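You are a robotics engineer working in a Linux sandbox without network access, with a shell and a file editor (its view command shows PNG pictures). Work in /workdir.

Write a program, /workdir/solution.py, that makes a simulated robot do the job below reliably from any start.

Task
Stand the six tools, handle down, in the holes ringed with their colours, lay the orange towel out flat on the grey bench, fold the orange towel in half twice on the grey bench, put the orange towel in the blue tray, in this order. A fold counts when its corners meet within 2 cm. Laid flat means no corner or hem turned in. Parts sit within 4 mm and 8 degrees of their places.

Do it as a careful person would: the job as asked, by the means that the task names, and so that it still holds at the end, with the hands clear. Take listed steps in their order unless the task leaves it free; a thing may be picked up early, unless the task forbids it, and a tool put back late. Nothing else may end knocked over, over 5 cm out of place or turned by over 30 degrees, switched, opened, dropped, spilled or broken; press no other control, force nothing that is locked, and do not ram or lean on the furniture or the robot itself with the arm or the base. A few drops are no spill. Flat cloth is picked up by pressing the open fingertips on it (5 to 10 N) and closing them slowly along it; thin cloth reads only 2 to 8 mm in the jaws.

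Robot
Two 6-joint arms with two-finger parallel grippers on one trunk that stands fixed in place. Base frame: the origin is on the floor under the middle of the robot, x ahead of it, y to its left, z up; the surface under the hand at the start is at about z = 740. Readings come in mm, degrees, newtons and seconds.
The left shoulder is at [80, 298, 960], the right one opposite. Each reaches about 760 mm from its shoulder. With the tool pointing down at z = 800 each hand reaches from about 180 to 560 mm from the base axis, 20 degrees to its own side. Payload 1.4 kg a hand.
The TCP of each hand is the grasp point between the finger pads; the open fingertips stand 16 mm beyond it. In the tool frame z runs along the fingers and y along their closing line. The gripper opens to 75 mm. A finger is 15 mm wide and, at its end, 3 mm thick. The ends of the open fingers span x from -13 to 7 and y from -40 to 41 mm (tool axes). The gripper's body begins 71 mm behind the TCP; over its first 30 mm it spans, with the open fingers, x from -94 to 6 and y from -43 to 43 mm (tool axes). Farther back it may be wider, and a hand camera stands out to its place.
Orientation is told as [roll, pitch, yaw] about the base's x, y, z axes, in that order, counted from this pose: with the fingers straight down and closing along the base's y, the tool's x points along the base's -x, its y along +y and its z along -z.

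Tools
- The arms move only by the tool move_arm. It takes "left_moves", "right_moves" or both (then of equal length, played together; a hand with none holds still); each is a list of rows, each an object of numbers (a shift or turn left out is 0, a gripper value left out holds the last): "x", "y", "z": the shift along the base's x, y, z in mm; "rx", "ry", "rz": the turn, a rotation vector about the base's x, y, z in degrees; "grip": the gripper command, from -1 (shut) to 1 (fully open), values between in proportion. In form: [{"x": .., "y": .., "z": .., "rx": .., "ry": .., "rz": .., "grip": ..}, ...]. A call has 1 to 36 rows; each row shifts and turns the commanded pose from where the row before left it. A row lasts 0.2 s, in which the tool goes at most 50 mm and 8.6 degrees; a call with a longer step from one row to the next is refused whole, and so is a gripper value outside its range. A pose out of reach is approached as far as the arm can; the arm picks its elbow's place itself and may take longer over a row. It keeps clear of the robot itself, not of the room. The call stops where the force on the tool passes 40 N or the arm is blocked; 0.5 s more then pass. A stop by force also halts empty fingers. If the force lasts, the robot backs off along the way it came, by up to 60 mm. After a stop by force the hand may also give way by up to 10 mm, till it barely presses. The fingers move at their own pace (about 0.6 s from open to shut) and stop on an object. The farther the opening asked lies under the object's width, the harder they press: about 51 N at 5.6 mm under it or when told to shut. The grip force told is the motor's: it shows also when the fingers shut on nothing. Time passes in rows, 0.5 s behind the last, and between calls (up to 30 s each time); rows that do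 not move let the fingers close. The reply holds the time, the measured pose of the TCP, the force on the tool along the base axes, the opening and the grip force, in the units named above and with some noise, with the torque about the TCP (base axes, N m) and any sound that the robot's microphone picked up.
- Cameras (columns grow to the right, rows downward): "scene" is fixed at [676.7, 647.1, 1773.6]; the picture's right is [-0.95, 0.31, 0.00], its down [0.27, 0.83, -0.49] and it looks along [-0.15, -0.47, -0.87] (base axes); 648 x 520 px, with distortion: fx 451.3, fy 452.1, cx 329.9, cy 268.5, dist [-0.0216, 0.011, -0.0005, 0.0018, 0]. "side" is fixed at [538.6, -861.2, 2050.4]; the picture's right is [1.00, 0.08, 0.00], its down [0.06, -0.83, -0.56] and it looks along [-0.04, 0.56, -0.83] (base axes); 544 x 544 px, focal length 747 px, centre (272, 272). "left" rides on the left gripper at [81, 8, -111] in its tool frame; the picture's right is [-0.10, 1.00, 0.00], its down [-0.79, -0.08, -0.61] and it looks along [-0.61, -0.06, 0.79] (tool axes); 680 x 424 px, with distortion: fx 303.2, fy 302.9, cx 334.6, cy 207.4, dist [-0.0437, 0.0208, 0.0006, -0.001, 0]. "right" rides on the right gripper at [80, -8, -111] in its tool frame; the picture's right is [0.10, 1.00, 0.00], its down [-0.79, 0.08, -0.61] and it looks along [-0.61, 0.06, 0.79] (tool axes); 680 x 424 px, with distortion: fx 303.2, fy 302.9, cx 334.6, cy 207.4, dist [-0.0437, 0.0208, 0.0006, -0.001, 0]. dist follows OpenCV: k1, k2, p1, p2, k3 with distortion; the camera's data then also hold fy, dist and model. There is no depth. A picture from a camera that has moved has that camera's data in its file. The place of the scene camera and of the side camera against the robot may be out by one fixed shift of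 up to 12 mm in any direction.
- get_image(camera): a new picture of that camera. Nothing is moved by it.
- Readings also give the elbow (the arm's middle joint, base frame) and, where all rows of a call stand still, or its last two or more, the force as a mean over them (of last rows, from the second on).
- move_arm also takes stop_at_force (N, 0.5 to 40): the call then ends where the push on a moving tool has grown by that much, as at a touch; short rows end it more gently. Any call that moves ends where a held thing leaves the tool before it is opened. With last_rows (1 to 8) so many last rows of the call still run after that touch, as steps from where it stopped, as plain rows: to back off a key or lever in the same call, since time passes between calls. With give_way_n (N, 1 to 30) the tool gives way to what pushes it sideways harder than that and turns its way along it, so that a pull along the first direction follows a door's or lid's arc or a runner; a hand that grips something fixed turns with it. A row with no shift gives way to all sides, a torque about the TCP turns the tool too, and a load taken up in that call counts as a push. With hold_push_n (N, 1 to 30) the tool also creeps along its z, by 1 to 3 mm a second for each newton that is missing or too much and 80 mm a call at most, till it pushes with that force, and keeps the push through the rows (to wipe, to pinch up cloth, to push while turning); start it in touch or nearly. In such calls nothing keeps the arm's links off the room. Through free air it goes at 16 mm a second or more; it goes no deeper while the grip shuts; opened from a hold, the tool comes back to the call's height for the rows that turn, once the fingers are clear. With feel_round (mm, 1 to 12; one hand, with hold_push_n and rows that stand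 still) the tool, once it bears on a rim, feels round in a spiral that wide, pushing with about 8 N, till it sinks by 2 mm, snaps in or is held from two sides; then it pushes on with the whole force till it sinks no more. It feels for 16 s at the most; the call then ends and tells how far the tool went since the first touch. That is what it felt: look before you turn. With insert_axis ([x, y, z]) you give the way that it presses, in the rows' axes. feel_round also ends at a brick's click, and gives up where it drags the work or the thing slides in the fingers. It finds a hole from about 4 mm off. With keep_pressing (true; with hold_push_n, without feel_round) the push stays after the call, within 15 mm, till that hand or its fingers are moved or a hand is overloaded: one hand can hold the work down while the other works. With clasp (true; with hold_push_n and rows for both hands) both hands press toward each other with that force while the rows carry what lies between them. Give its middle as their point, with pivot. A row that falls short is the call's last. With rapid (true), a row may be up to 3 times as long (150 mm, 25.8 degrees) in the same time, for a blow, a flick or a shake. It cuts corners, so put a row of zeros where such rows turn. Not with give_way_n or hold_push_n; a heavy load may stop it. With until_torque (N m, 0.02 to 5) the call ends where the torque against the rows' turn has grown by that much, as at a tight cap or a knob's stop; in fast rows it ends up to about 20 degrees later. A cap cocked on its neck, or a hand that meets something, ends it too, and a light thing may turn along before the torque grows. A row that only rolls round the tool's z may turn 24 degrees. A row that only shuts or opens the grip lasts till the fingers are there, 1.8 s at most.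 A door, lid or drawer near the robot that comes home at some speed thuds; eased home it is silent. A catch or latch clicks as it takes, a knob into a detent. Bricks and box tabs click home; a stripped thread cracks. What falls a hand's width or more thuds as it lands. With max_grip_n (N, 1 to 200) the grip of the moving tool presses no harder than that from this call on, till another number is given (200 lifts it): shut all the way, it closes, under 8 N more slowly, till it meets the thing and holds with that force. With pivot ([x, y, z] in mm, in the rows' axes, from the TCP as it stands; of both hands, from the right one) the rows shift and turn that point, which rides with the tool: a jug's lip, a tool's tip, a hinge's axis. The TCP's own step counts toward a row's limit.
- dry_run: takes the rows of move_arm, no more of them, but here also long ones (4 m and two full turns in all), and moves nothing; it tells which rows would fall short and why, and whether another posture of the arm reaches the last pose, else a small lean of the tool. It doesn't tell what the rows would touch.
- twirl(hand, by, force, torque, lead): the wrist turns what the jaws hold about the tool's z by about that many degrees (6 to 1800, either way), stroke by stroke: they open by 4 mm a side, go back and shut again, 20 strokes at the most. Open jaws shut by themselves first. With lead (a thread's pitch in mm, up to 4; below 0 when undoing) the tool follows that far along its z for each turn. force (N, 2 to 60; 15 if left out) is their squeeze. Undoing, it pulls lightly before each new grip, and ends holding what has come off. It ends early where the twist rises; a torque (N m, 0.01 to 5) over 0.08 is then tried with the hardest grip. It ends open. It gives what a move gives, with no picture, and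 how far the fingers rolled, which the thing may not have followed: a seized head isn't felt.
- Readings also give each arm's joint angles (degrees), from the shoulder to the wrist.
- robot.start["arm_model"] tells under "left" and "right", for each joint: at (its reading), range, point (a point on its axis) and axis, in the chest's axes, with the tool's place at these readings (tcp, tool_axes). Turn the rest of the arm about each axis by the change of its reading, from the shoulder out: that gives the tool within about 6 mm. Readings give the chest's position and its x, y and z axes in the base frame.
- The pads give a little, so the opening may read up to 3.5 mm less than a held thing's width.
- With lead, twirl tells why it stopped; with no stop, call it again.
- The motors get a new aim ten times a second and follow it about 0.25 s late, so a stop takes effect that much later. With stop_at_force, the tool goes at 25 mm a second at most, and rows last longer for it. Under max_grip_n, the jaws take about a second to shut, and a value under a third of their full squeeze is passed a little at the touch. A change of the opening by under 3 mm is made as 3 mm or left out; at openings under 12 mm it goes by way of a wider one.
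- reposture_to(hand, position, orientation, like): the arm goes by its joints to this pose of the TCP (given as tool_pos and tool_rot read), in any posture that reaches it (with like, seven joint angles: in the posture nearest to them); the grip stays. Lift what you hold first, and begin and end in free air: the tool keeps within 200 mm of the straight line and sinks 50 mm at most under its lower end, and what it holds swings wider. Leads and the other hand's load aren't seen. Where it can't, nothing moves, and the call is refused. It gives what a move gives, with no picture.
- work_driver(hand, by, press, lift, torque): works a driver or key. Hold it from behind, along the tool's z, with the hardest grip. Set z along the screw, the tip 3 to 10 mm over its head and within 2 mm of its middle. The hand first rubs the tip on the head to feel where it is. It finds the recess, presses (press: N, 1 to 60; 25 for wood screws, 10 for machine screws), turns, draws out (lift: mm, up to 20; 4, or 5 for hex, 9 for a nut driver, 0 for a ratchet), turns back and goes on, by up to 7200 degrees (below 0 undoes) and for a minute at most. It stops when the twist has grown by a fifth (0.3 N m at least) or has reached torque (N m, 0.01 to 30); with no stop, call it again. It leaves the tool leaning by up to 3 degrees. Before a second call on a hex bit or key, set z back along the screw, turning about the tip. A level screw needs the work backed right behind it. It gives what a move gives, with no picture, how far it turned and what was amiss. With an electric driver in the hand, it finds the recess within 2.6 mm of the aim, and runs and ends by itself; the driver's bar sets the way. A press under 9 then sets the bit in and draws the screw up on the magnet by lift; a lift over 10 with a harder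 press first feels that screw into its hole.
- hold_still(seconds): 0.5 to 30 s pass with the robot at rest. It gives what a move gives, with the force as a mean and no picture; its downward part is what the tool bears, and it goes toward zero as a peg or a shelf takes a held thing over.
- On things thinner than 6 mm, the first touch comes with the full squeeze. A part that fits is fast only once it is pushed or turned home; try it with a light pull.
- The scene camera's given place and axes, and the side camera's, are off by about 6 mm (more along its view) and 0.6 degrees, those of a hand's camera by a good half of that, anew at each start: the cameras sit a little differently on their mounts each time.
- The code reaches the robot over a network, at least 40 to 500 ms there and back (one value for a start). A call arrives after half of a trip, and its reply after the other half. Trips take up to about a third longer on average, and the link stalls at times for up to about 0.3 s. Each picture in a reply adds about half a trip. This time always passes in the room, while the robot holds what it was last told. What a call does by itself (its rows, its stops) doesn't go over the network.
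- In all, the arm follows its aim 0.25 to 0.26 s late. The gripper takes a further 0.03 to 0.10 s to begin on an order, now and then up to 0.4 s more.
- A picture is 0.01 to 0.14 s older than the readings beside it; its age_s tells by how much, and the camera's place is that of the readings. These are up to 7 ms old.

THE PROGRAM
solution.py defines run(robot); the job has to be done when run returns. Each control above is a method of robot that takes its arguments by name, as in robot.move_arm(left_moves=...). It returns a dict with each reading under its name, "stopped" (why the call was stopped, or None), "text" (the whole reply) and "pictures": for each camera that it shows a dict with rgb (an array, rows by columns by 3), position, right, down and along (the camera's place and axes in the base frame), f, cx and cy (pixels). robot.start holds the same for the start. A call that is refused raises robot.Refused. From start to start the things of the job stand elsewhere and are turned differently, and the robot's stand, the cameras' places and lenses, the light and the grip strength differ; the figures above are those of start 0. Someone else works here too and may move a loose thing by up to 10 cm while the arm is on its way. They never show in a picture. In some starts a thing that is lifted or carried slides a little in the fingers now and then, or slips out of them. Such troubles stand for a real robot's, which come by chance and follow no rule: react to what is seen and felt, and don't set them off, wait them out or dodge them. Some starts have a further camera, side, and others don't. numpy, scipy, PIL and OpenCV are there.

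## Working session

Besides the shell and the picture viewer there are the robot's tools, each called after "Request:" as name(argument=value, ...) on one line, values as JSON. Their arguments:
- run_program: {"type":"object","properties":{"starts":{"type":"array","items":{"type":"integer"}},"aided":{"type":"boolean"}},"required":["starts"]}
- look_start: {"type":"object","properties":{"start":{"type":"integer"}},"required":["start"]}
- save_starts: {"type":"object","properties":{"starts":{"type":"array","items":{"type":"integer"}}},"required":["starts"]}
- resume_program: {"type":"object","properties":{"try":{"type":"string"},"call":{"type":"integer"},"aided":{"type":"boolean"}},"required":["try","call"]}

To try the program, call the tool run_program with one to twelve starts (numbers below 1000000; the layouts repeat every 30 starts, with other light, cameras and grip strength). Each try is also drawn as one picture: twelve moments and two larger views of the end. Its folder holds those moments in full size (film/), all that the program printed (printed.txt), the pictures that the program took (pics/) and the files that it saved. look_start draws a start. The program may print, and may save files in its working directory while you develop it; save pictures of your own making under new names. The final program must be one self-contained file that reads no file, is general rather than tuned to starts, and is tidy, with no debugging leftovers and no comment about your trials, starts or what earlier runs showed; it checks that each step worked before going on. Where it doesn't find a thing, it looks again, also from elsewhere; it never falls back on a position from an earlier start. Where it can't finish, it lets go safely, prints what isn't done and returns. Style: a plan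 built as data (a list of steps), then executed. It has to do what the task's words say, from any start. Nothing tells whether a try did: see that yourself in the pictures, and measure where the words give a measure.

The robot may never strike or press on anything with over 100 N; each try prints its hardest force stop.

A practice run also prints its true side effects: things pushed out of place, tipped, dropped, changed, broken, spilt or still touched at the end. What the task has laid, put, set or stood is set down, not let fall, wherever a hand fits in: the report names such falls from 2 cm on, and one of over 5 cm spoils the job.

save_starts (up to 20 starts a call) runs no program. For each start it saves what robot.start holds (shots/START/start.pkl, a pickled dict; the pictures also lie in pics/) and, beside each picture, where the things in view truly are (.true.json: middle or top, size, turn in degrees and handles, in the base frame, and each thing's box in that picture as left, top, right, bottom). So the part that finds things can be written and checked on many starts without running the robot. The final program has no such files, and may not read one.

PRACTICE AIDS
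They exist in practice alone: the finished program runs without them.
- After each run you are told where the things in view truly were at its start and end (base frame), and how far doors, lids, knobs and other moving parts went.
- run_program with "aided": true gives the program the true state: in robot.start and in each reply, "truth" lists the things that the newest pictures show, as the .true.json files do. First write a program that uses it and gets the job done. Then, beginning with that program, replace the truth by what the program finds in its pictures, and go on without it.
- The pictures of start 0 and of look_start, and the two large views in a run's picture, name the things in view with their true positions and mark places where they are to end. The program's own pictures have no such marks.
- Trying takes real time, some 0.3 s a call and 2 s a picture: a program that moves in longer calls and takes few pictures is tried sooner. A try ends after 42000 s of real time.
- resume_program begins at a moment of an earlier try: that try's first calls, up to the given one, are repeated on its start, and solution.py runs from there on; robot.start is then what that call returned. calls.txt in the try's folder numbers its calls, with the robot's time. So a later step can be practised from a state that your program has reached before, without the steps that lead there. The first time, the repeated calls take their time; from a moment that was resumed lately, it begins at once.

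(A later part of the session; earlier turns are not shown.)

```bash
cd /workdir; ls dev/src; wc -l dev/src/*; ls runs | grep 091; cat runs/091_start20/printed.txt; cat runs/091_start29/printed.txt; cat runs/091_start27/printed.txt; uptime
```

```text
10_geometry.py
20_views.py
30_board.py
40_arms.py
50_survey.py
60_tools.py
65_reach.py
68_finding.py
70_cloth.py
72_tray.py
74_flatten.py
76_fold.py
90_plan.py
   164 dev/src/10_geometry.py
   108 dev/src/20_views.py
   206 dev/src/30_board.py
   275 dev/src/40_arms.py
   312 dev/src/50_survey.py
   393 dev/src/60_tools.py
   124 dev/src/65_reach.py
   263 dev/src/68_finding.py
   174 dev/src/70_cloth.py
   107 dev/src/72_tray.py
   276 dev/src/74_flatten.py
   406 dev/src/76_fold.py
    91 dev/src/90_plan.py
  2899 total
091_start20
091_start21
091_start22
091_start23
091_start24
091_start25
091_start26
091_start27
091_start28
091_start29
091_start374
091_start377
   88 s  Looking anew for the green tool: the stand has moved.
  110 s  Looking anew for the green tool: the stand has moved.
  131 s  Looking anew for the green tool: the stand has moved.
  210 s  Looking anew for the green tool: the stand has moved.
  286 s  Looking anew for the green tool: the stand has moved.
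  363 s  Looking anew for the green tool: the stand has moved.
  404 s  Could not stand the green tool in its hole: the stand has moved.
  404 s  Not yet done: stand the green tool in its hole.
Not done: stand the green tool in its hole; stand the purple tool in its hole; stand the black tool in its hole; stand the yellow tool in its hole; stand the blue tool in its hole; stand the red tool in its hole; lay the towel flat; fold the towel in half; allow for the thickness of the second fold; turn the towel lengthwise; fold the towel in half again; put the towel in the tray; put the tray back; see that all tools stand.
  112 s  Done: stand the green tool in its hole.
  161 s  Done: stand the purple tool in its hole.
  210 s  Done: stand the black tool in its hole.
  274 s  Done: stand the yellow tool in its hole.
  320 s  Done: stand the blue tool in its hole.
  373 s  Done: stand the red tool in its hole.
 1416 s  Taking the towel up again: the towel is not in the left hand.
 1609 s  Taking the towel up again: the right hand cannot get at the towel.
 5457 s  Could not lay the towel flat: it does not come to lie flat.
 5465 s  Not yet done: lay the towel flat.
Not done: lay the towel flat; fold the towel in half; allow for the thickness of the second fold; turn the towel lengthwise; fold the towel in half again; put the towel in the tray; put the tray back; see that all tools stand.
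  114 s  Done: stand the green tool in its hole.
  176 s  Done: stand the purple tool in its hole.
  246 s  Done: stand the black tool in its hole.
  300 s  Done: stand the yellow tool in its hole.
  359 s  Done: stand the blue tool in its hole.
  408 s  Done: stand the red tool in its hole.
 1173 s  Done: lay the towel flat.
 1227 s  The corners on the left of the first fold are 7 mm apart.
 1235 s  The corners on the right of the first fold are 20 mm apart.
 1258 s  The corners on the right of the first fold are 12 mm apart.
 1258 s  Done: fold the towel in half.
 1261 s  The upper corner lies 15 mm back and 2 mm ahead.
 1289 s  The upper corner lies 13 mm back and 2 mm ahead.
 1314 s  The upper corner lies 25 mm back and 12 mm ahead.
 1338 s  The upper corner lies 18 mm back and 7 mm ahead.
 1344 s  Done: allow for the thickness of the second fold.
 1378 s  Done: turn the towel lengthwise.
 1434 s  The corners of the second fold are 12 mm apart.
 1434 s  Done: fold the towel in half again.
 1493 s  The corners in the tray are 18 mm apart.
 1493 s  Not yet done: put the towel in the tray.
 1923 s  Done: lay the towel flat.
 1976 s  The corners on the left of the first fold are 23 mm apart.
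 1976 s  Not yet done: fold the towel in half.
 2157 s  Done: lay the towel flat.
 2209 s  The corners on the left of the first fold are 17 mm apart.
 2217 s  The corners on the right of the first fold are 25 mm apart.
 2244 s  The corners on the right of the first fold are 13 mm apart.
 2244 s  Done: fold the towel in half.
 2247 s  The upper corner lies 16 mm back and -0 mm ahead.
 2272 s  The upper corner lies 21 mm back and 2 mm ahead.
 2278 s  Done: allow for the thickness of the second fold.
 2315 s  Done: turn the towel lengthwise.
 2359 s  Not yet done: fold the towel in half again.
 2605 s  Not yet done: lay the towel flat.
 2660 s  Done: lay the towel flat.
 2712 s  The corners on the left of the first fold are 17 mm apart.
 2720 s  The corners on the right of the first fold are 16 mm apart.
 2720 s  Done: fold the towel in half.
 2723 s  The upper corner lies 19 mm back and 2 mm ahead.
 2749 s  The upper corner lies 23 mm back and 0 mm ahead.
 2755 s  Done: allow for the thickness of the second fold.
 2788 s  Not yet done: turn the towel lengthwise.
 3205 s  Done: lay the towel flat.
 3259 s  The corners on the left of the first fold are 31 mm apart.
 3259 s  Not yet done: fold the towel in half.
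 3435 s  Done: lay the towel flat.
 3489 s  The corners on the left of the first fold are 20 mm apart.
 3489 s  Not yet done: fold the towel in half.
 4161 s  Done: lay the towel flat.
 4213 s  The corners on the left of the first fold are 18 mm apart.
 4221 s  The corners on the right of the first fold are 18 mm apart.
 4221 s  Done: fold the towel in half.
 4224 s  The upper corner lies 21 mm back and -1 mm ahead.
 4230 s  Done: allow for the thickness of the second fold.
 4266 s  Done: turn the towel lengthwise.
 4308 s  Not yet done: fold the towel in half again.
 5203 s  Done: lay the towel flat.
 5256 s  The corners on the left of the first fold are 27 mm apart.
 5264 s  The corners on the right of the first fold cannot be made out.
 5264 s  Done: fold the towel in half.
 5266 s  The corners on the right of the first fold cannot be made out.
 5272 s  Done: allow for the thickness of the second fold.
 5310 s  Done: turn the towel lengthwise.
 5354 s  Not yet done: fold the towel in half again.
Not done: fold the towel in half again; put the towel in the tray; put the tray back; see that all tools stand.
 23:06:00 up  9:16,  0 users,  load average: 0.01, 0.05, 0.05
```

```bash
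cd /workdir; cat dev/src/60_tools.py
```

```text
# ---------------------------------------------------------------- standing the tools
# A handle is given as (end, axis): the middle of its free end, and the direction from there to the head.

GRASP_LEAN, GRASP_OPENING, LET_GO_OPENING = 22.0, 34.0, 26.0
# A handle that meets the near rim slides in as the wrist yields, one on the far rim jams: so aim a little short.
HOLE_AIM = np.array([-0.6, 0.0, 0.0])


def handle_in(frame, handle):
    return frame[0] + frame[1] @ handle[0], frame[1] @ handle[1]


def handle_scores(views, colour, ends, axes, first=2.0):
    """For each of many handles, how well the views show its colour on it, from first on, and none around it: 1 at best."""
    s = np.arange(first, HANDLE_LENGTH - 1, 3.0)
    total = count = 0
    for view in views:
        mask = cv2.GaussianBlur(colour_mask(view, colour).astype(np.float32), (0, 0), 0.8)
        side = unit(np.cross(axes, ends - view.pose[0]))[:, None]

        def amount(image, stations, offsets):
            line = ends[:, None] + stations[:, None] * axes[:, None]
            return sum(sample(image, view.project(line + o * side)).sum(1) for o in offsets) / len(offsets)

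        shown = amount(view.free, s, (-3.5, 0, 3.5))
        beyond = np.array([-3.0, -6, -9, HANDLE_LENGTH + 4, HANDLE_LENGTH + 8])[0 if first < 5 else 3:]
        total = total + 1.5 * amount(mask, s, (-3.5, 0, 3.5)) - 0.5 * shown - amount(mask, s, (-10, 10)) - amount(mask, beyond, (0,))
        count = count + shown
    return total / max(count.max(), 8)


def fit_handle(views, colour, handle, frame, spread, with_end=True):
    """Fits a handle to the edges in the views; spread tells its freedom in the frame's axes. Also tells the share of edges that agree."""
    middle = handle[0] + HANDLE_LENGTH / 2 * handle[1]

    def trial(x):
        axis = turn(frame @ x[3:]) @ handle[1]
        return middle + frame @ x[:3] - HANDLE_LENGTH / 2 * axis, axis

    def edges_in(view, x):
        outline = Outline()
        outline.handle(*trial(x), view.pose[0], colour, 20, with_end)
        return outline.arrays()

    x = np.zeros(6)
    for reach in (7, 4, 3, 2):
        matches = [match_edges(view, view.pose, edges_in(view, x), reach, reach > 2) for view in views]

        def misfit(y):
            across = np.concatenate([((view.project(edges_in(view, y)[0][found]) - uv) * normal).sum(1)
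                                     for view, (uv, normal, found) in zip(views, matches)]) / max(reach / 5, 0.5)
            return np.concatenate([np.sign(across) * np.sqrt(np.log1p(across ** 2)), y / spread])

        solved = least_squares(misfit, x, method='lm', max_nfev=60)
        x = solved.x
    in_view = sum(view.sees(edges_in(view, x)[0]).sum() for view in views)
    return trial(x), (abs(solved.fun[:-6]) < 1.3).sum() / max(in_view, 20)


def lying_handle(views, colour, middle, yaw):
    """The handle that lies near this middle and heading, from two views or more; or None."""
    rng = np.random.default_rng(0)
    mean, spread = np.array([*middle, yaw, 0.0]), np.array([9, 9, 12, 6, 7.0])
    for _ in range(6):
        x = mean + spread * rng.standard_normal((1200, 5))
        axes = np.column_stack([np.cos(np.radians(x[:, 3])), np.sin(np.radians(x[:, 3])), np.tan(np.radians(x[:, 4]))])
        axes = unit(axes)
        scores = handle_scores(views, colour, x[:, :3] - HANDLE_LENGTH / 2 * axes, axes)
        elite = x[np.argsort(scores)[-40:]]
        mean, spread = elite.mean(0), 1.3 * elite.std(0) + 0.2
    k = scores.argmax()
    middle, axis = x[k, :3], axes[k]

    def head_shows(way):
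        line = middle + np.outer(np.arange(4.0, 32, 2) + HANDLE_LENGTH / 2, way)
        side = 17 * unit(np.cross(way, UP))
        shown = [sample(v.lab, v.project(np.array([line - side / 6, line, line + side / 6, line - side, line + side]))) for v in views]
        return np.mean([length(s[:3, None] - s[None, 3:]).min(1).mean() for s in shown])

    axis = max((axis, -axis), key=head_shows)
    (end, axis), share = fit_handle(views, colour, (middle - HANDLE_LENGTH / 2 * axis, axis), np.eye(3), np.full(6, 3.0))
    LOG('  candidate', middle, yaw, scores[k], share, end, axis * 57.3)
    above_bench = min(end[2], end[2] + HANDLE_LENGTH * axis[2]) > BENCH - 4
    return (end, axis) if scores[k] > 0.45 and share > 0.55 and above_bench else None


def find_fixtures(scene):
    """Looks for the stand and the board anew; returns the views."""
    rig, board, stand = scene.rig, scene.board, scene.stand
    withdraw(rig)
    views = [rig.look(name) for name in rig.fixed]
    found = set()
    for fixture, shift, swerve in ((stand, 0, 20), (board, 0, -20), (stand, -90, 40), (stand, 90, -30)):
        if fixture not in found:
            view = look_at(rig, rig.left, fixture.to_base(fixture.middle + [0, shift, 0]), 360, swerve)
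            if view:
                views.append(view)
                if stand.anchor(view, [level_pose(*search_stand(view, stand.rings))]):
                    found.add(stand)
                if board.anchor(view, [stand.pose, level_pose(*search_board(view)[:2])]):
                    found.add(board)
    if stand not in found:
        raise Failure('the stand is not in view')
    return views


def likely_places(scene, colour, views):
    """Middles and headings at which a tool may lie: in its notch, where the views show its colour, and where further views do."""
    end, axis = handle_in(scene.board.pose, scene.board.in_notch(colour))
    yield end + HANDLE_LENGTH / 2 * axis, heading(axis)
    plan, marks = Plan((120, -200), (860, 560), 4.0), [[(s, 0, 0) for s in np.linspace(-48, 48, 13)]]
    for further in ((), ((350, 50), (600, 50), (350, 430), (600, 430))):
        views = views + [view for xy in further for view in [look_at(scene.rig, scene.rig.left, at_height(xy, BENCH), 400)] if view]
        layers = {z: standing_out(plan, views, [colour], z, 1.0) for z in (7, 19, 31, 43)}
        for _ in range(3):
            (_, xy, yaw), z = max(((best_match(plan, [layer], marks, range(0, 180, 8)), z) for z, layer in layers.items()), key=lambda b: b[0][0])
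            yield at_height(xy, BENCH + z), yaw
            for layer in layers.values():
                layer[length(plan.xy - xy) < 40] = 0


def find_tool(scene, colour, views):
    """Finds a tool that is not where it was, by looking at the likely places from close by."""
    rig, board = scene.rig, scene.board
    board.lying.pop(colour, None)
    for middle, yaw in likely_places(scene, colour, views):
        close = [view for swerve in (-40, 40) for view in [look_at(rig, rig.left, middle, 270, swerve)] if view]
        handle = len(close) == 2 and lying_handle(close, colour, middle, yaw)
        if handle:
            board.lying[colour] = handle_in(undo(board.pose), handle)
            return
    raise Failure('it is nowhere to be seen')


def platform_room(arm, pose):
    centres, radii = body_of(arm.side, pose, GRASP_OPENING)
    return (box_gap(centres, *PLATFORM) - radii).min()


def plan_grasp(scene, colour, handle, stations):
    """The hand's pose that takes this handle with most room and reach, with the camera toward the handle's end; or None."""
    end, axis = handle
    level = along(heading(axis))
    points = np.vstack([gripper_points(GRASP_OPENING), gripper_points(2 * HANDLE_RADIUS)])
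    best = (-4.0, None)
    for roll in (0, -8, 8, -16, 16, -24, 24, -34, 34):
        tilt = swing_onto(level, axis) @ turn(roll * level)
        R = tilt @ hand_axes(heading(axis), -GRASP_LEAN)
        for station in stations:
            for height in (4, 7, 10, 12):
                pose = end + station * axis + height * tilt @ UP, R
                reach = min(scene.rig.left.slack(raised(pose, up)) for up in (0, 60))
                if reach > 2:
                    room = scene.clearance(pose[0] + points @ R.T, but=colour)
                    merit = min(room, 3.5) + 0.2 * min(reach, 10) - 0.03 * abs(roll) - 0.3 * height + 0.06 * (station - stations[0])
                    if merit > best[0]:
                        centres, radii = body_of(scene.rig.left.side, pose, GRASP_OPENING)
                        merit += 0.3 * min((scene.stand.gap(centres[:9]) - radii[:9]).min() - 8, 0)
                        merit += 0.4 * min(platform_room(scene.rig.left, pose) - 12, 0)
                        best = max(best, (merit, pose), key=lambda b: b[0])
    LOG('  grasp', best[0])
    return best[1]


def is_holding(arm):
    return 1.0 < arm.width < 22


def holds_tool(arm):
    return 7 < arm.width < 16


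def take_tool(scene, colour):
    """Picks up a lying tool; returns its handle in the hand's frame."""
    rig, board, arm = scene.rig, scene.board, scene.rig.left
    end, axis = handle = handle_in(board.pose, board.lying[colour])
    grasp = (plan_grasp(scene, colour, handle, (50, 56, 62, 68))
             or plan_grasp(scene, colour, (end + HANDLE_LENGTH * axis, -axis), (48, 54, 60)))
    if grasp is None:
        raise Failure('the hand cannot get at it')
    held = handle_in(undo(grasp), handle)
    hover = raised(grasp, 55)
    above = at_height(hover[0], max(hover[0][2] + 40, min(arm.pose[0][2], BENCH + 170))), hover[1]
    rig.move({arm: [above], rig.right: [rest_pose(rig.right)]}, straight=False, openings={arm: GRASP_OPENING}, rest=0)
    rig.move({arm: [hover]}, rest=3)
    view = rig.look('left')
    if abs(board.lying[colour][0] - board.in_notch(colour)[0]).max() < 8:
        handle = handle_in(board.anchor(view) or board.pose, board.lying[colour])
    seen, share = fit_handle([view], colour, handle, rz(heading(axis)), np.array([8, 3, 0.5, 0.3, 0.3, 2.0]))
    score = handle_scores([view], colour, seen[0][None], seen[1][None])[0]
    LOG('  lying', seen[0] - handle[0], seen[1] * 57.3, share, score)
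    if share < 0.5 or score < 0.25:
        raise Failure('it has moved')
    R = swing_onto(axis, seen[1]) @ grasp[1]
    grasp = seen[0] - R @ held[0], R
    arrived = (rig.move({arm: [raised(grasp, 25)]}, speed=90, rest=2) and rig.settle({arm: raised(grasp, 25)}, 2.0, weights=(1, 1, 0.4)) < 8
               and rig.move({arm: [grasp]}, speed=50, rest=2) and rig.settle({arm: grasp}, 1.3) < 3.5)
    LOG('  settled', arrived, arm.pose[0] - grasp[0])
    if arrived:
        rig.grip([arm], [24, 16, 0], rest=2)
    if not (arrived and holds_tool(arm)):
        rig.grip([arm], [GRASP_OPENING], rest=2)
        rig.move({arm: [raised(grasp, 55)]}, speed=60)
        raise Failure('the fingers do not get hold of it')
    end, axis = handle_in(undo(arm.pose), seen)
    del board.lying[colour]
    rig.move({arm: [raised(grasp, 25)]}, speed=60, rest=0)
    return end * [1, 0, 1], unit(axis * [1, 0, 1])


def lay_tool_back(scene, colour, held):
    """Lays the held tool into its notch and lets go."""
    rig, board, arm = scene.rig, scene.board, scene.rig.left
    end, axis = handle_in(board.pose, board.in_notch(colour))
    R = hand_axes(heading(axis) + (180 if held[1][0] > 0 else 0), -GRASP_LEAN)
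    R = swing_onto(R @ held[1], axis) @ R
    goal = max(((end + 2 * UP - R @ held[0], R) for R in [turn(roll * axis) @ R for roll in (0, -12, 12, -24, 24)]),
               key=lambda pose: min(arm.slack(pose), platform_room(arm, pose), 8))
    rig.move({arm: [at_least(arm.pose, BENCH + 150), raised(goal, 110)]}, straight=False, rest=0)
    for height in (25, 0):
        rig.move({arm: [raised(goal, height)]}, speed=70, rest=2)
        rig.settle({arm: raised(goal, height)}, 2.0, tries=2)
    rig.grip([arm], [18, GRASP_OPENING], rest=2)
    rig.move({arm: [raised(goal, 70)]})
    board.lying[colour] = board.in_notch(colour)


def watching_pose(scene, colour):
    """Where the right hand sees a hole from the side, past the tools that stand."""
    stand, arm = scene.stand, scene.rig.right
    target, R = stand.to_base(stand.hole(colour) + 20 * UP), hand_axes(stand.yaw + 58, 50)
    poses = [(target - distance * R @ unit([-0.43, 0, 0.9]) - R @ arm.mount()[0], R) for distance in range(300, 520, 20)]
    return next((pose for pose in poses if arm.slack(pose) > 5), rest_pose(arm))


def upright_pose(held, end):
    """The hand's pose, in the stand's frame, that holds the tool upright with its handle's end at this place."""
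    R = hand_axes(0, 90 - GRASP_LEAN)
    R = swing_onto(R @ held[1], UP) @ R
    return end - R @ held[0], R


def measure_held(scene, colour, held):
    """Looks at the held tool with both hands; returns its handle in the hand's frame, and the stand's frame if the left hand saw it."""
    rig, stand, arm = scene.rig, scene.stand, scene.rig.left
    views = [rig.look('right'), rig.look('left')]
    if not holds_tool(arm):
        raise Failure('it has slipped out of the fingers')
    DUMP('held', ([copy.deepcopy(v) for v in views], stand, held, colour, arm))
    aside = stand.anchor(views[0])
    if aside is None:
        raise Failure('the stand has moved')
    frame = stand.anchor(views[1])
    views[0].pose = chain(frame or aside, chain(undo(aside), views[0].pose))
    parts = [arm.pose[0] + part @ arm.pose[1].T for part in gripper_parts(arm.width + 2)]
    ring = stand.to_base([stand.hole(colour) + (RING_RADIUS + 1) * along(a) for a in range(0, 360, 30)])
    views[0].hide(parts + [ring])
    views[1].hide([np.vstack(parts[3:6] + parts[8:11]), ring])
    slips = np.array([(angle, shift) for angle in range(-30, 31, 2) for shift in range(-30, 31, 2)])
    ends, axes = np.array([handle_in((arm.pose[0], arm.pose[1] @ ry(a)), (held[0] + s * held[1], held[1])) for a, s in slips]).transpose(1, 0, 2)
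    scores = handle_scores(views, colour, ends, axes) - 0.002 * abs(slips).sum(1)
    k = scores.argmax()
    if scores[k] < 0.25:
        raise Failure('it does not sit in the fingers as it should')
    seen, _ = fit_handle(views, colour, (ends[k], axes[k]), arm.pose[1], np.array([3, 1.5, 3, 1.5, 4, 1.5]))
    return handle_in(undo(arm.pose), seen), frame


def aim_at_hole(scene, colour, held):
    """Looks and corrects until the handle's end is just over its hole."""
    rig, stand, arm = scene.rig, scene.stand, scene.rig.left
    aim = stand.hole(colour) + HOLE_AIM
    for retry in range(7):
        held, seen = measure_held(scene, colour, held)
        frame = seen or stand.pose
        end, axis = handle_in(undo(frame), handle_in(arm.pose, held))
        miss = end - aim
        near = length(axis[:2]) < 0.04 and miss[2] < 12
        if seen and near and abs(miss[0]) < 1.8 + 0.1 * retry and abs(miss[1]) < 1.0 + 0.1 * retry:
            break
        goal = chain(frame, upright_pose(held, aim + 6 * UP))
        fine = near and length(miss[:2]) < 5
        if not fine:
            rig.move({arm: [raised(goal, max(miss[2] - 14, 0)), goal]}, speed=50, rest=2)
        rig.settle({arm: goal}, 0.7 if fine else 1.0, held[0], (1, 1, 0.4), swing=not fine)
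    return held, frame


def lower_into_hole(scene, colour, held, frame):
    """Lowers the handle to the bottom of the hole, as far as the hand has room; tells whether it went in."""
    rig, arm = scene.rig, scene.rig.left
    aim, above = scene.stand.hole(colour) + HOLE_AIM, arm.pose

    def miss():
        return handle_in(undo(frame), handle_in(arm.pose, held))[0] - aim

    def pose_at(ahead, depth):
        return above[0] + frame[1] @ [ahead - first[0], 0, -depth - first[2]], above[1]

    first = miss()
    for ahead, depth in ((0, 8), (-3, 9), (0, 13)):
        rig.move({arm: [pose_at(ahead, depth)]}, speed=25, rest=2)
        LOG('  down', depth, miss(), arm.force)
        if miss()[2] < -5.5:
            break
    else:
        rig.move({arm: [raised(above, 3)]}, speed=40, rest=2)
        return False
    points = gripper_points(LET_GO_OPENING) @ above[1].T
    deepest = next((d for d in np.arange(HOLE_DEPTH - 1, 18, -1) if scene.clearance(pose_at(0, d)[0] + points) > 2.5), 18)
    for depth in (17, deepest):
        rig.move({arm: [pose_at(0.4, depth)]}, speed=25, rest=2)
    LOG('  down', depth, miss(), arm.force)
    return miss()[2] < -12


def put_in_hole(scene, colour, held):
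    """Turns the held tool upright, sets it down in its hole, and backs away."""
    rig, stand, arm = scene.rig, scene.stand, scene.rig.left
    hole, watch = stand.hole(colour), watching_pose(scene, colour)
    rig.move({arm: [at_least(arm.pose, BENCH + 115)] + [stand.placed(upright_pose(held, hole + way)) for way in ([-65, 0, 50], 25 * UP)],
              rig.right: [rig.right.pose, pose_between(rig.right.pose, watch, 0.6), watch]}, speed=120, rest=3)
    for _ in range(4):
        held, frame = aim_at_hole(scene, colour, held)
        if lower_into_hole(scene, colour, held, frame):
            break
    else:
        raise Failure('it does not go into its hole')
    rig.grip([arm], [17, LET_GO_OPENING], rest=2)
    (p, R), back = arm.pose, -along(stand.yaw)
    rig.move({arm: [(p + 35 * back + 16 * UP, R), (p + 70 * back + 70 * UP, R)]}, speed=70, rest=1)


def stands_in_hole(scene, colour, view):
    frame = scene.stand.anchor(view)
    if frame is None:
        return False
    end, axis = handle_in(frame, scene.stand.in_hole(colour))
    axes = unit(axis + [(x, y, 0) for x in (-0.03, 0, 0.03) for y in (-0.03, 0, 0.03)])
    score = handle_scores([view], colour, np.tile(end, (len(axes), 1)), axes, HOLE_DEPTH + 4).max()
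    LOG('  STANDS', colour, score, [(o['tilt'], o['foot_top_z'][0]) for n, o in _STATE['truth'].items() if n.startswith(colour + ' ') and 'tray' not in n])
    return score > 0.4


def stand_tool(scene, colour, trouble=None):
    """Stands one tool in its hole, looking for things anew whenever they are not as expected."""
    rig, arm = scene.rig, scene.rig.left
    held = None
    for retry in range(6):
        try:
            if trouble:
                views = find_fixtures(scene)
                if held and not is_holding(arm):
                    held = None
                if held and (retry >= 3 or not holds_tool(arm)):
                    held = lay_tool_back(scene, colour, held)
                if not held:
                    rig.move({arm: [rest_pose(arm)], rig.right: [watching_pose(scene, colour)]}, straight=False, openings={arm: FULL_OPENING}, rest=3)
                    if any(stands_in_hole(scene, colour, view) for view in [rig.look('right'), *views] if view.name in SIDES):
                        break
                    rig.move({rig.right: [rest_pose(rig.right)]}, straight=False)
                    find_tool(scene, colour, views)
            held = held or take_tool(scene, colour)
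            if held[1][0] > 0:
                held = lay_tool_back(scene, colour, held)
                held = take_tool(scene, colour)
            put_in_hole(scene, colour, held)
            held = None
            if stands_in_hole(scene, colour, rig.look('right')):
                break
            raise Failure('it does not stand in its hole')
        except TROUBLES as failure:
            trouble = failure
            rig.say('Looking anew for the %s tool: %s' % (colour, failure))
            LOG('TROUBLE', colour, failure, '' if isinstance(failure, Failure) else traceback.format_exc())
    else:
        if held and is_holding(arm):
            lay_tool_back(scene, colour, held)
        raise trouble
    scene.stand.filled.add(colour)


def check_tools(scene):
    """Looks whether all tools still stand, and sees to those that do not seem to."""
    rig, stand = scene.rig, scene.stand
    middle = min(COLOURS, key=lambda colour: abs(stand.hole(colour)[1]))
    travel(scene, {rig.left: rest_pose(rig.left), rig.right: watching_pose(scene, middle)})
    view = rig.look('right')
    for colour in [colour for colour in COLOURS if not stands_in_hole(scene, colour, view)]:
        stand.filled.discard(colour)
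        stand_tool(scene, colour, Failure('it does not stand any more'))
```

```bash
cd /workdir; cat dev/src/50_survey.py; cat dev/env.py; ls runs/091_start20 runs/091_start20/pics | head -80
```

```text
# ---------------------------------------------------------------- what stands on the bench

PLATFORM = (0, 0, 828), (168, 435, 35)  # middle and half size of the slab that the arms stand on
TRAY_HALF, TRAY_WALL, TRAY_TOP, TRAY_FLOOR = np.array([150.0, 120.0]), 6.0, 30.0, 4.0


def box_gap(points, centre, half):
    outside = abs(points - centre) - half
    return length(np.maximum(outside, 0)) + np.minimum(outside.max(-1), 0)


def tool_gap(points, handle):
    end, axis = handle
    s = np.clip((points - end) @ axis, 0, TOOL_LENGTH)
    return length(points - end - np.outer(s, axis)) - np.where(s > HANDLE_LENGTH + 15, HEAD_RADIUS, HANDLE_RADIUS)


def level_pose(xy, yaw):
    return at_height(xy, BENCH), rz(yaw)


class Fixture:
    """A rigid thing with a frame of its own, which pictures of its edges keep up to date."""
    middle = np.zeros(3)

    def __init__(self, pose):
        self.pose = pose

    @property
    def yaw(self):
        return heading(self.pose[1][:, 0])

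    def to_base(self, points):
        return self.pose[0] + np.asarray(points, float) @ self.pose[1].T

    def to_local(self, points):
        return (np.asarray(points, float) - self.pose[0]) @ self.pose[1]

    def placed(self, pose):
        return chain(self.pose, pose)

    def anchor(self, view, guesses=()):
        """The thing's frame as the view shows it, or None; it is sought where it was and at the guessed frames."""
        trials = [(self.pose, 3.0, 0.5, (6, 4, 3, 2)), (self.pose, 4.0, 0.5, (16, 10, 6, 4, 3, 2))]
        trials += [(guess, 12.0, 1.5, (12, 8, 5, 3, 2)) for guess in guesses]
        best = (None, None, 0, 0.0)
        for frame, shift, twist, reaches in trials:
            fit = fit_camera(view, chain(undo(frame), view.pose), np.repeat([shift, twist], 3), self.edges, reaches)
            best = max(best, fit, key=lambda f: f[2])
            if best[3] > 0.85:
                break
        pose, _, agree, share = best
        frame = chain(view.pose, undo(pose)) if agree >= 22 and share > 0.5 else None
        LOG('   anchor', type(self).__name__, view.name, agree, share, frame and frame[0] + frame[1] @ self.middle - self.to_base(self.middle))
        if frame and agree >= 50:
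            R = rz(heading(frame[1][:, 0]))
            self.pose = frame[0] + (frame[1] - R) @ self.middle, R
        return frame


class Board(Fixture):
    """The board: which tool belongs in which notch, and where the tools lie that do not stand yet."""

    def __init__(self, pose, notches):
        super().__init__(pose)
        self.notches = notches
        self.lying = {colour: self.in_notch(colour) for colour in COLOURS}

    def in_notch(self, colour):
        return np.array([NOTCH_X[self.notches[colour]], HANDLE_END_Y, NOTCH_Z]), np.array([0.0, -1.0, 0.0])

    def edges(self, eye):
        return board_edges(eye, self.lying)

    def gap(self, points, but=None):
        points = self.to_local(points)
        return np.min([box_gap(points, (0, 0, 0), (*BOARD_HALF, BOARD_TOP)), box_gap(points, (STAND_X, 0, 0), (*STAND_HALF, STAND_TOP))]
                      + [box_gap(points, (-40, y, 0), (130, 4, RAIL_TOP)) for y in RAIL_Y]
                      + [tool_gap(points, handle) for colour, handle in self.lying.items() if colour != but], axis=0)


class Stand(Fixture):
    """The stand, in the frame that the board has while the stand is at its place on it."""
    middle = np.array([STAND_X, 0.0, STAND_TOP])

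    def __init__(self, pose, rings):
        super().__init__(pose)
        self.rings, self.filled = rings, set()

    def hole(self, colour):
        return hole_place(self.rings[colour])

    def in_hole(self, colour):
        return self.hole(colour) - HOLE_DEPTH * UP, UP

    def edges(self, eye):
        return stand_edges(eye, self.rings)

    def gap(self, points):
        points = self.to_local(points)
        return np.min([box_gap(points, (STAND_X, 0, 0), (*STAND_HALF, STAND_TOP))] + [tool_gap(points, self.in_hole(c)) for c in self.filled], axis=0)


class Tray(Fixture):
    """The tray, in a frame on the bench under its middle, x along its length; its place is x, y and heading."""

    def __init__(self, place):
        super().__init__(level_pose(place, place[2]))
        self.place, self.corners = np.array(place, float), rectangle(self.pose[0], place[2], TRAY_HALF)

    def is_near(self, other, distance, angle):
        return length(self.pose[0] - other.pose[0]) < distance and abs(wrap(self.yaw - other.yaw, 180)) < angle

    def gap(self, points):
        points = self.to_local(points)
        wall = abs(box_gap(points[:, :2], 0, TRAY_HALF - TRAY_WALL / 2)) - TRAY_WALL / 2
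        return np.maximum(wall, points[:, 2] - TRAY_TOP)


class Scene:
    """The robot and all that is known about the bench."""

    def __init__(self, robot):
        self.rig = Rig(robot)
        self.board = self.stand = self.tray = None
        self.workplace = np.array([260.0, 0.0])  # the middle of the flat towel's near hem
        self.tray_moved = np.zeros(3)  # the shift and turn that the robot has given the tray
        self.tray_booked = None  # the tray as it was last seen from afar; close views place it a little differently
        self.tray_touched = False  # whether the robot may have moved it since
        self.towel = None  # its corners, while it lies flat or folded
        self.pickups = 0  # how often it was taken up as a heap
        self.turns = 0  # how often it was slid round since it was folded
        self.open_side = None  # the heading in which its own corners lie, while it is folded
        self.gaps = {}  # how far apart these were last seen in each folded state
        self.shortfall = 0.0  # how far the first fold's upper left corner falls short of the lower one
        self.trim = 0.0  # how much farther the second fold is to be laid if it has to be made again
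        self.just_folded = False  # whether the last fold is still as it was laid
        self.holds = {}  # for each hand with cloth, its axes while the cloth runs from it along the base's x

    def book_tray(self):
        if self.tray_touched:
            self.tray_moved += self.tray.place - self.tray_booked.place
            self.tray_moved[2] = wrap(self.tray_moved[2], 180)
        self.tray_booked, self.tray_touched = self.tray, False

    @property
    def tray_home(self):
        """The tray as it would stand without the robot's doing."""
        return Tray(self.tray_booked.place - self.tray_moved)

    def gap(self, points, but=None):
        """How far each point is from the rigid things on the bench."""
        return np.min([self.board.gap(points, but)] + [thing.gap(points) for thing in (self.stand, self.tray) if thing and thing is not but], axis=0)

    def clearance(self, points, but=None):
        """The least distance of these points from the bench and the rigid things on it."""
        return min(points[:, 2].min() - BENCH, self.gap(points, but).min())

    def room(self, arm, pose, opening, other=None, but=None):
        """The least distance of an arm from the things, the robot and the other arm; the fingertips may touch the bench."""
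        centres, radii = body_of(arm.side, pose, opening)
        gaps = np.minimum(self.gap(centres, but), box_gap(centres, *PLATFORM))
        behind_tips = (centres - pose[0]) @ pose[1][:, 2] < -20
        room = min((gaps - radii).min(), centres[behind_tips, 2].min() - BENCH)
        if other is not None:
            others, sizes = body_of(-arm.side, other, 45)
            apart = cdist(centres, others) - radii[:, None] - sizes
            room = min(room, apart.min() - 6, apart[1:4].min() - 20, apart[:, 1:4].min() - 20)
        return room


# ---------------------------------------------------------------- finding the board and calibrating on it

def viewing_pose(arm, target, distance, yaw, roll=0.0):
    """A hand pose that shows the target in the free upper half of the picture, as nearly from above as the arm allows."""
    for lean in range(0, 70, 4):
        R = hand_axes(yaw, lean, roll)
        pose = target - distance * R @ unit([-0.43, 0, 0.9]) - R @ arm.mount()[0], R
        if arm.slack(pose) > 6 and pose[0][0] > 200 and pose[0][2] > BENCH + 120:
            return pose
    return None


def sight_board(view, board, stand):
    """The camera's pose against the untouched board from this picture alone, with its information matrix, or None."""
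    marks = {c: np.array([end + s * axis for s in np.linspace(8, HANDLE_LENGTH - 8, 8)] + [stand.hole(c) + 10 * along(a) for a in range(0, 360, 60)])
             for c, (end, axis) in board.lying.items() if c != 'black'}
    pose = align_colours(view, chain(undo(board.pose), view.pose), marks)
    for spread, reaches in (((10.0, 1.5), (8, 5, 3) if view.name in SIDES else (4, 3)), ((30.0, 4.0), (3, 2))):
        pose, information, agree, share = fit_camera(view, pose, np.repeat(spread, 3),
                                                     lambda eye: np.hstack([board.edges(eye), stand.edges(eye)]), reaches)
    LOG('  sight', view.name, agree, share)
    return (pose, information) if agree > 70 and share > 0.7 else None


def calibrate(rig, place, sightings, fingertips):
    """Fits the board's place, the arms' errors and the fixed cameras to all sightings of the board at once."""
    names = list(rig.arms) + list(rig.fixed)
    spreads = [ARM_ERROR_SPREAD if name in rig.arms else np.repeat([6.0, 0.5], 3) for name in names]
    cuts = np.cumsum([3] + [len(s) for s in spreads])[:-1]
    floor = np.diag(np.repeat([0.7, 0.15], 3) ** 2)
    weights = [np.linalg.cholesky(np.linalg.inv(3 * np.linalg.inv(information) + floor)).T for _, _, information in sightings]

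    def misfit(x):
        place, *errors = np.split(x, cuts)
        errors, trial = dict(zip(names, errors)), undo(level_pose(place, place[2]))
        out = [x[3:] / np.concatenate(spreads)]
        for (view, seen, _), weight in zip(sightings, weights):
            e = errors[view.name]
            if view.name in rig.arms:
                arm = rig.arms[view.name]
                pose = chain(trial, arm.camera(forward(arm.side, arm.true_joints(*view.joints, e)), e))
            else:
                pose = chain(trial, nudged(view.pose, e))
            out.append(weight @ np.append(pose[0] - seen[0], turn_of(pose[1] @ seen[1].T)))
        for view, tips in fingertips:
            out.append((view.project(FINGERTIPS, rig.arms[view.name].mount(errors[view.name])) - tips).ravel() / 0.8)
        return np.concatenate(out)

    solved = least_squares(misfit, np.append(place, np.zeros(sum(map(len, spreads)))), loss='soft_l1', f_scale=2.0, max_nfev=25)
    misses = length(solved.fun[len(solved.x) - 3:][:6 * len(sightings)].reshape(-1, 6))
    if misses.max() > 8 and len(sightings) > 6:
        return calibrate(rig, place, [s for s, miss in zip(sightings, misses) if miss < misses.max()], fingertips)
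    place, *errors = np.split(solved.x, cuts)
    return level_pose(place, place[2]), dict(zip(names, errors))


def rest_pose(arm):
    """Raised at its own side, out of the cameras' and the other arm's way."""
    return np.array([260.0, 400.0 * arm.side, 1020.0]), hand_axes(25 * arm.side, 20)


def look_at(rig, arm, target, distance, swerve=0.0):
    """A picture of the target from above by this hand, or None if it is out of the arm's range."""
    poses = (viewing_pose(arm, target, distance, heading(target - arm_base(arm.side)) + swerve - more * arm.side) for more in (0, 45, 90, -45, -90))
    pose = next((pose for pose in poses if pose), None)
    if pose is None:
        return None
    rig.move({arm: [at_least(arm.pose, pose[0][2]), at_least(pose, BENCH + 215)]}, straight=False, rest=4)
    return rig.look(arm.name)


def withdraw(rig):
    """Raises both hands and takes them to their rest."""
    rig.move({arm: [at_least(arm.pose, BENCH + 215)] for arm in rig.arms.values()}, rest=0)
    rig.move({arm: [rest_pose(arm)] for arm in rig.arms.values()}, straight=False, rest=3)


# Looks at the board by each hand: the place along it, the distance, the hand's heading and its roll.
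SURVEY_SHOTS = {'left': ((-20, 330, 0, 0), (20, 260, -45, 10), (60, 250, 30, -12), (-60, 260, 85, 0), (10, 250, 70, -25), (0, 280, 110, 15)),
                'right': ((-20, 430, 55, 0), (30, 380, 25, 20), (0, 380, 95, -10), (-30, 420, 75, 15), (0, 400, 45, -15), (20, 330, 65, 5))}


def locate_board(rig):
    """The rough frame of the board, from the fixed cameras and, if need be, from several places of the left hand."""
    views = [rig.look(name) for name in list(rig.fixed) + ['left']]
    for xy in ((430, 280), (430, 80), (560, 400), None):
        place, yaw, score = max((search_board(view) for view in views), key=lambda found: found[2])
        if score > 0.45 or xy is None and score > 0.3:
            return level_pose(place, yaw), views
        views += [view for view in [xy and look_at(rig, rig.left, at_height(xy, BENCH), 400)] if view]
    raise Failure('the tool board is not in view')


def survey(scene):
    """Finds the board, reads its colours, looks at it from several sides with each hand, and calibrates."""
    rig = scene.rig
    rig.move({arm: [rest_pose(arm)] for arm in rig.arms.values()}, straight=False, openings=dict.fromkeys(rig.arms.values(), FULL_OPENING), rest=3)
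    for retry in range(3):
        frame, views = locate_board(rig)
        for arm in (rig.right, rig.left):
            for x, distance, yaw, roll in SURVEY_SHOTS[arm.name]:
                pose = viewing_pose(arm, frame[0] + frame[1] @ [x, 0, NOTCH_Z], distance - 25 * retry, yaw + 7 * retry, roll)
                if pose is not None:
                    rig.move({arm: [pose]}, straight=False, rest=4)
                    views.append(rig.look(arm.name))
            if arm is rig.right:
                rig.move({arm: [rest_pose(arm)]}, straight=False)
        if learn_from(scene, views) or retry == 2 and scene.board:
            return
        withdraw(rig)
    raise Failure('the tool board cannot be made out')


def learn_from(scene, views):
    """Reads the colours' order and calibrates; tells whether each hand saw the board often enough."""
    rig = scene.rig
    found = [(view, *search_board(view)) for view in views if view.name == 'left']
    place = np.median([(*xy, yaw) for _, xy, yaw, _ in found], axis=0)
    amounts = sum(score * (length(xy - place[:2]) < 25) * read_colours(view, xy, yaw) for view, xy, yaw, score in found)
    board, stand = Board(level_pose(place, place[2]), assign_colours(amounts[:, :6])), Stand(None, assign_colours(amounts[:, 6:]))
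    sightings = [(view, *seen) for view in views for seen in [sight_board(view, board, stand)] if seen]
    counts = [sum(view.name == name for view, _, _ in sightings) for name in SIDES]
    if counts[0] < 2:
        return False
    fingertips = []
    for arm in rig.arms.values():
        own = [view for view in views if view.name == arm.name]
        tips = find_fingertips(own) if len(own) > 3 else None
        if tips is not None and length(tips - own[0].project(FINGERTIPS, arm.given_mount)).max() < 30:
            fingertips.append((own[0], tips))
    board.pose, errors = calibrate(rig, place, sightings, fingertips)
    stand.pose, scene.board, scene.stand = board.pose, board, stand
    for name, error in errors.items():
        if name in rig.arms:
            rig.arms[name].errors = error
        else:
            rig.fixed[name] = nudged(rig.fixed[name], error)
    LOG('survey', len(views), ''.join(v.name[0] for v, _, _ in sightings), len(fingertips), board.pose[0], board.yaw, errors)
    return min(counts) >= 3
import glob, sys
sys.path.insert(0, '/workdir/dev')
for _f in sorted(glob.glob('/workdir/dev/src/[0-9]*.py')) + ['/workdir/dev/devlib.py']:
    exec(compile(open(_f).read(), _f, 'exec'))
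ALIAS()
from mont import mont
def LOG(*a): print(*[round(float(x), 2) if isinstance(x, (float, np.floating)) else x for x in a])
def SAVE(name, image): pass
def DUMP(name, thing): pass
def load(f): return pickle.load(open(f, 'rb'))
import json
def picture_of(f):
    p = json.load(open(f[:-4] + '.json')); p['rgb'] = cv2.imread(f)[..., ::-1].copy(); return p
class Replay:
    "gives the pictures of a run in their order"
    def __init__(self, run):
        self.start = load('/workdir/shots/%s/start.pkl' % run.split('start')[1])
        self.files = [f for f in sorted(glob.glob('/workdir/runs/%s/pics/*.png' % run)) if not os.path.basename(f).startswith('000')]
    def get_image(self, camera):
        f = self.files.pop(0); assert camera in os.path.basename(f), (f, camera)
        return {'pictures': {camera: picture_of(f)}}
def survey_views(run, n=14):
    r = Replay(run); rig = Rig(r); views = []
    while len(views) < n:
        name = os.path.basename(r.files[0])[:-4].split('_')[-1]
        if name == 'right' and len(views) > 4 and views[-1].name == 'left': break
        views.append(rig.look(name))
    return rig, views
class Fake:
    "a robot that goes exactly where it is told"
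    Refused = Exception
    def __init__(self, scene): self.scene = scene
def fake(scene):
    rig = scene.rig
    def play(aims, grips=None, rest=0, **k):
        for a in aims:
            a.aim = aims[a][-1]; a.q = a.aim.copy()
            if grips and a in grips: a.width = max(grips[a][-1], 4)
        return True
    rig.play = play
    for a in rig.arms.values(): a.aims = lambda track: track
runs/091_start20:
calls.txt
film
film.png
pics
printed.txt
solution.py

runs/091_start20/pics:
000_left.json
000_left.png
000_right.json
000_right.png
000_scene.json
000_scene.png
000_side.json
000_side.png
002_scene.json
002_scene.png
003_side.json
003_side.png
004_left.json
004_left.png
007_right.json
007_right.png
009_right.json
009_right.png
012_right.json
012_right.png
014_right.json
014_right.png
017_right.json
017_right.png
019_right.json
019_right.png
023_left.json
023_left.png
026_left.json
026_left.png
028_left.json
028_left.png
031_left.json
031_left.png
033_left.json
033_left.png
037_left.json
037_left.png
049_right.json
049_right.png
050_left.json
050_left.png
054_scene.json
054_scene.png
055_side.json
055_side.png
057_left.json
057_left.png
060_right.json
060_right.png
061_left.json
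061_left.png
065_scene.json
065_scene.png
066_side.json
066_side.png
068_left.json
068_left.png
071_right.json
071_right.png
072_left.json
072_left.png
076_scene.json
076_scene.png
077_side.json
077_side.png
079_left.json
079_left.png
091_right.json
091_right.png
095_left.json
```

Request:
save_starts(starts=[20,21,22,23,24,25,26,27,28,29])

```text
shots/20: start.pkl, pics/000_scene.true.json, pics/000_right.true.json, pics/000_left.true.json, pics/000_side.true.json
shots/21: start.pkl, pics/000_scene.true.json, pics/000_right.true.json, pics/000_left.true.json, pics/000_side.true.json
shots/22: start.pkl, pics/000_scene.true.json, pics/000_right.true.json, pics/000_left.true.json, pics/000_side.true.json
shots/23: start.pkl, pics/000_scene.true.json, pics/000_right.true.json, pics/000_left.true.json, pics/000_side.true.json
shots/24: start.pkl, pics/000_scene.true.json, pics/000_right.true.json, pics/000_left.true.json, pics/000_side.true.json
shots/25: start.pkl, pics/000_scene.true.json, pics/000_right.true.json, pics/000_left.true.json, pics/000_side.true.json
shots/26: start.pkl, pics/000_scene.true.json, pics/000_right.true.json, pics/000_left.true.json, pics/000_side.true.json
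shots/27: start.pkl, pics/000_scene.true.json, pics/000_right.true.json, pics/000_left.true.json, pics/000_side.true.json
shots/28: start.pkl, pics/000_scene.true.json, pics/000_right.true.json, pics/000_left.true.json, pics/000_side.true.json
shots/29: start.pkl, pics/000_scene.true.json, pics/000_right.true.json, pics/000_left.true.json, pics/000_side.true.json
```

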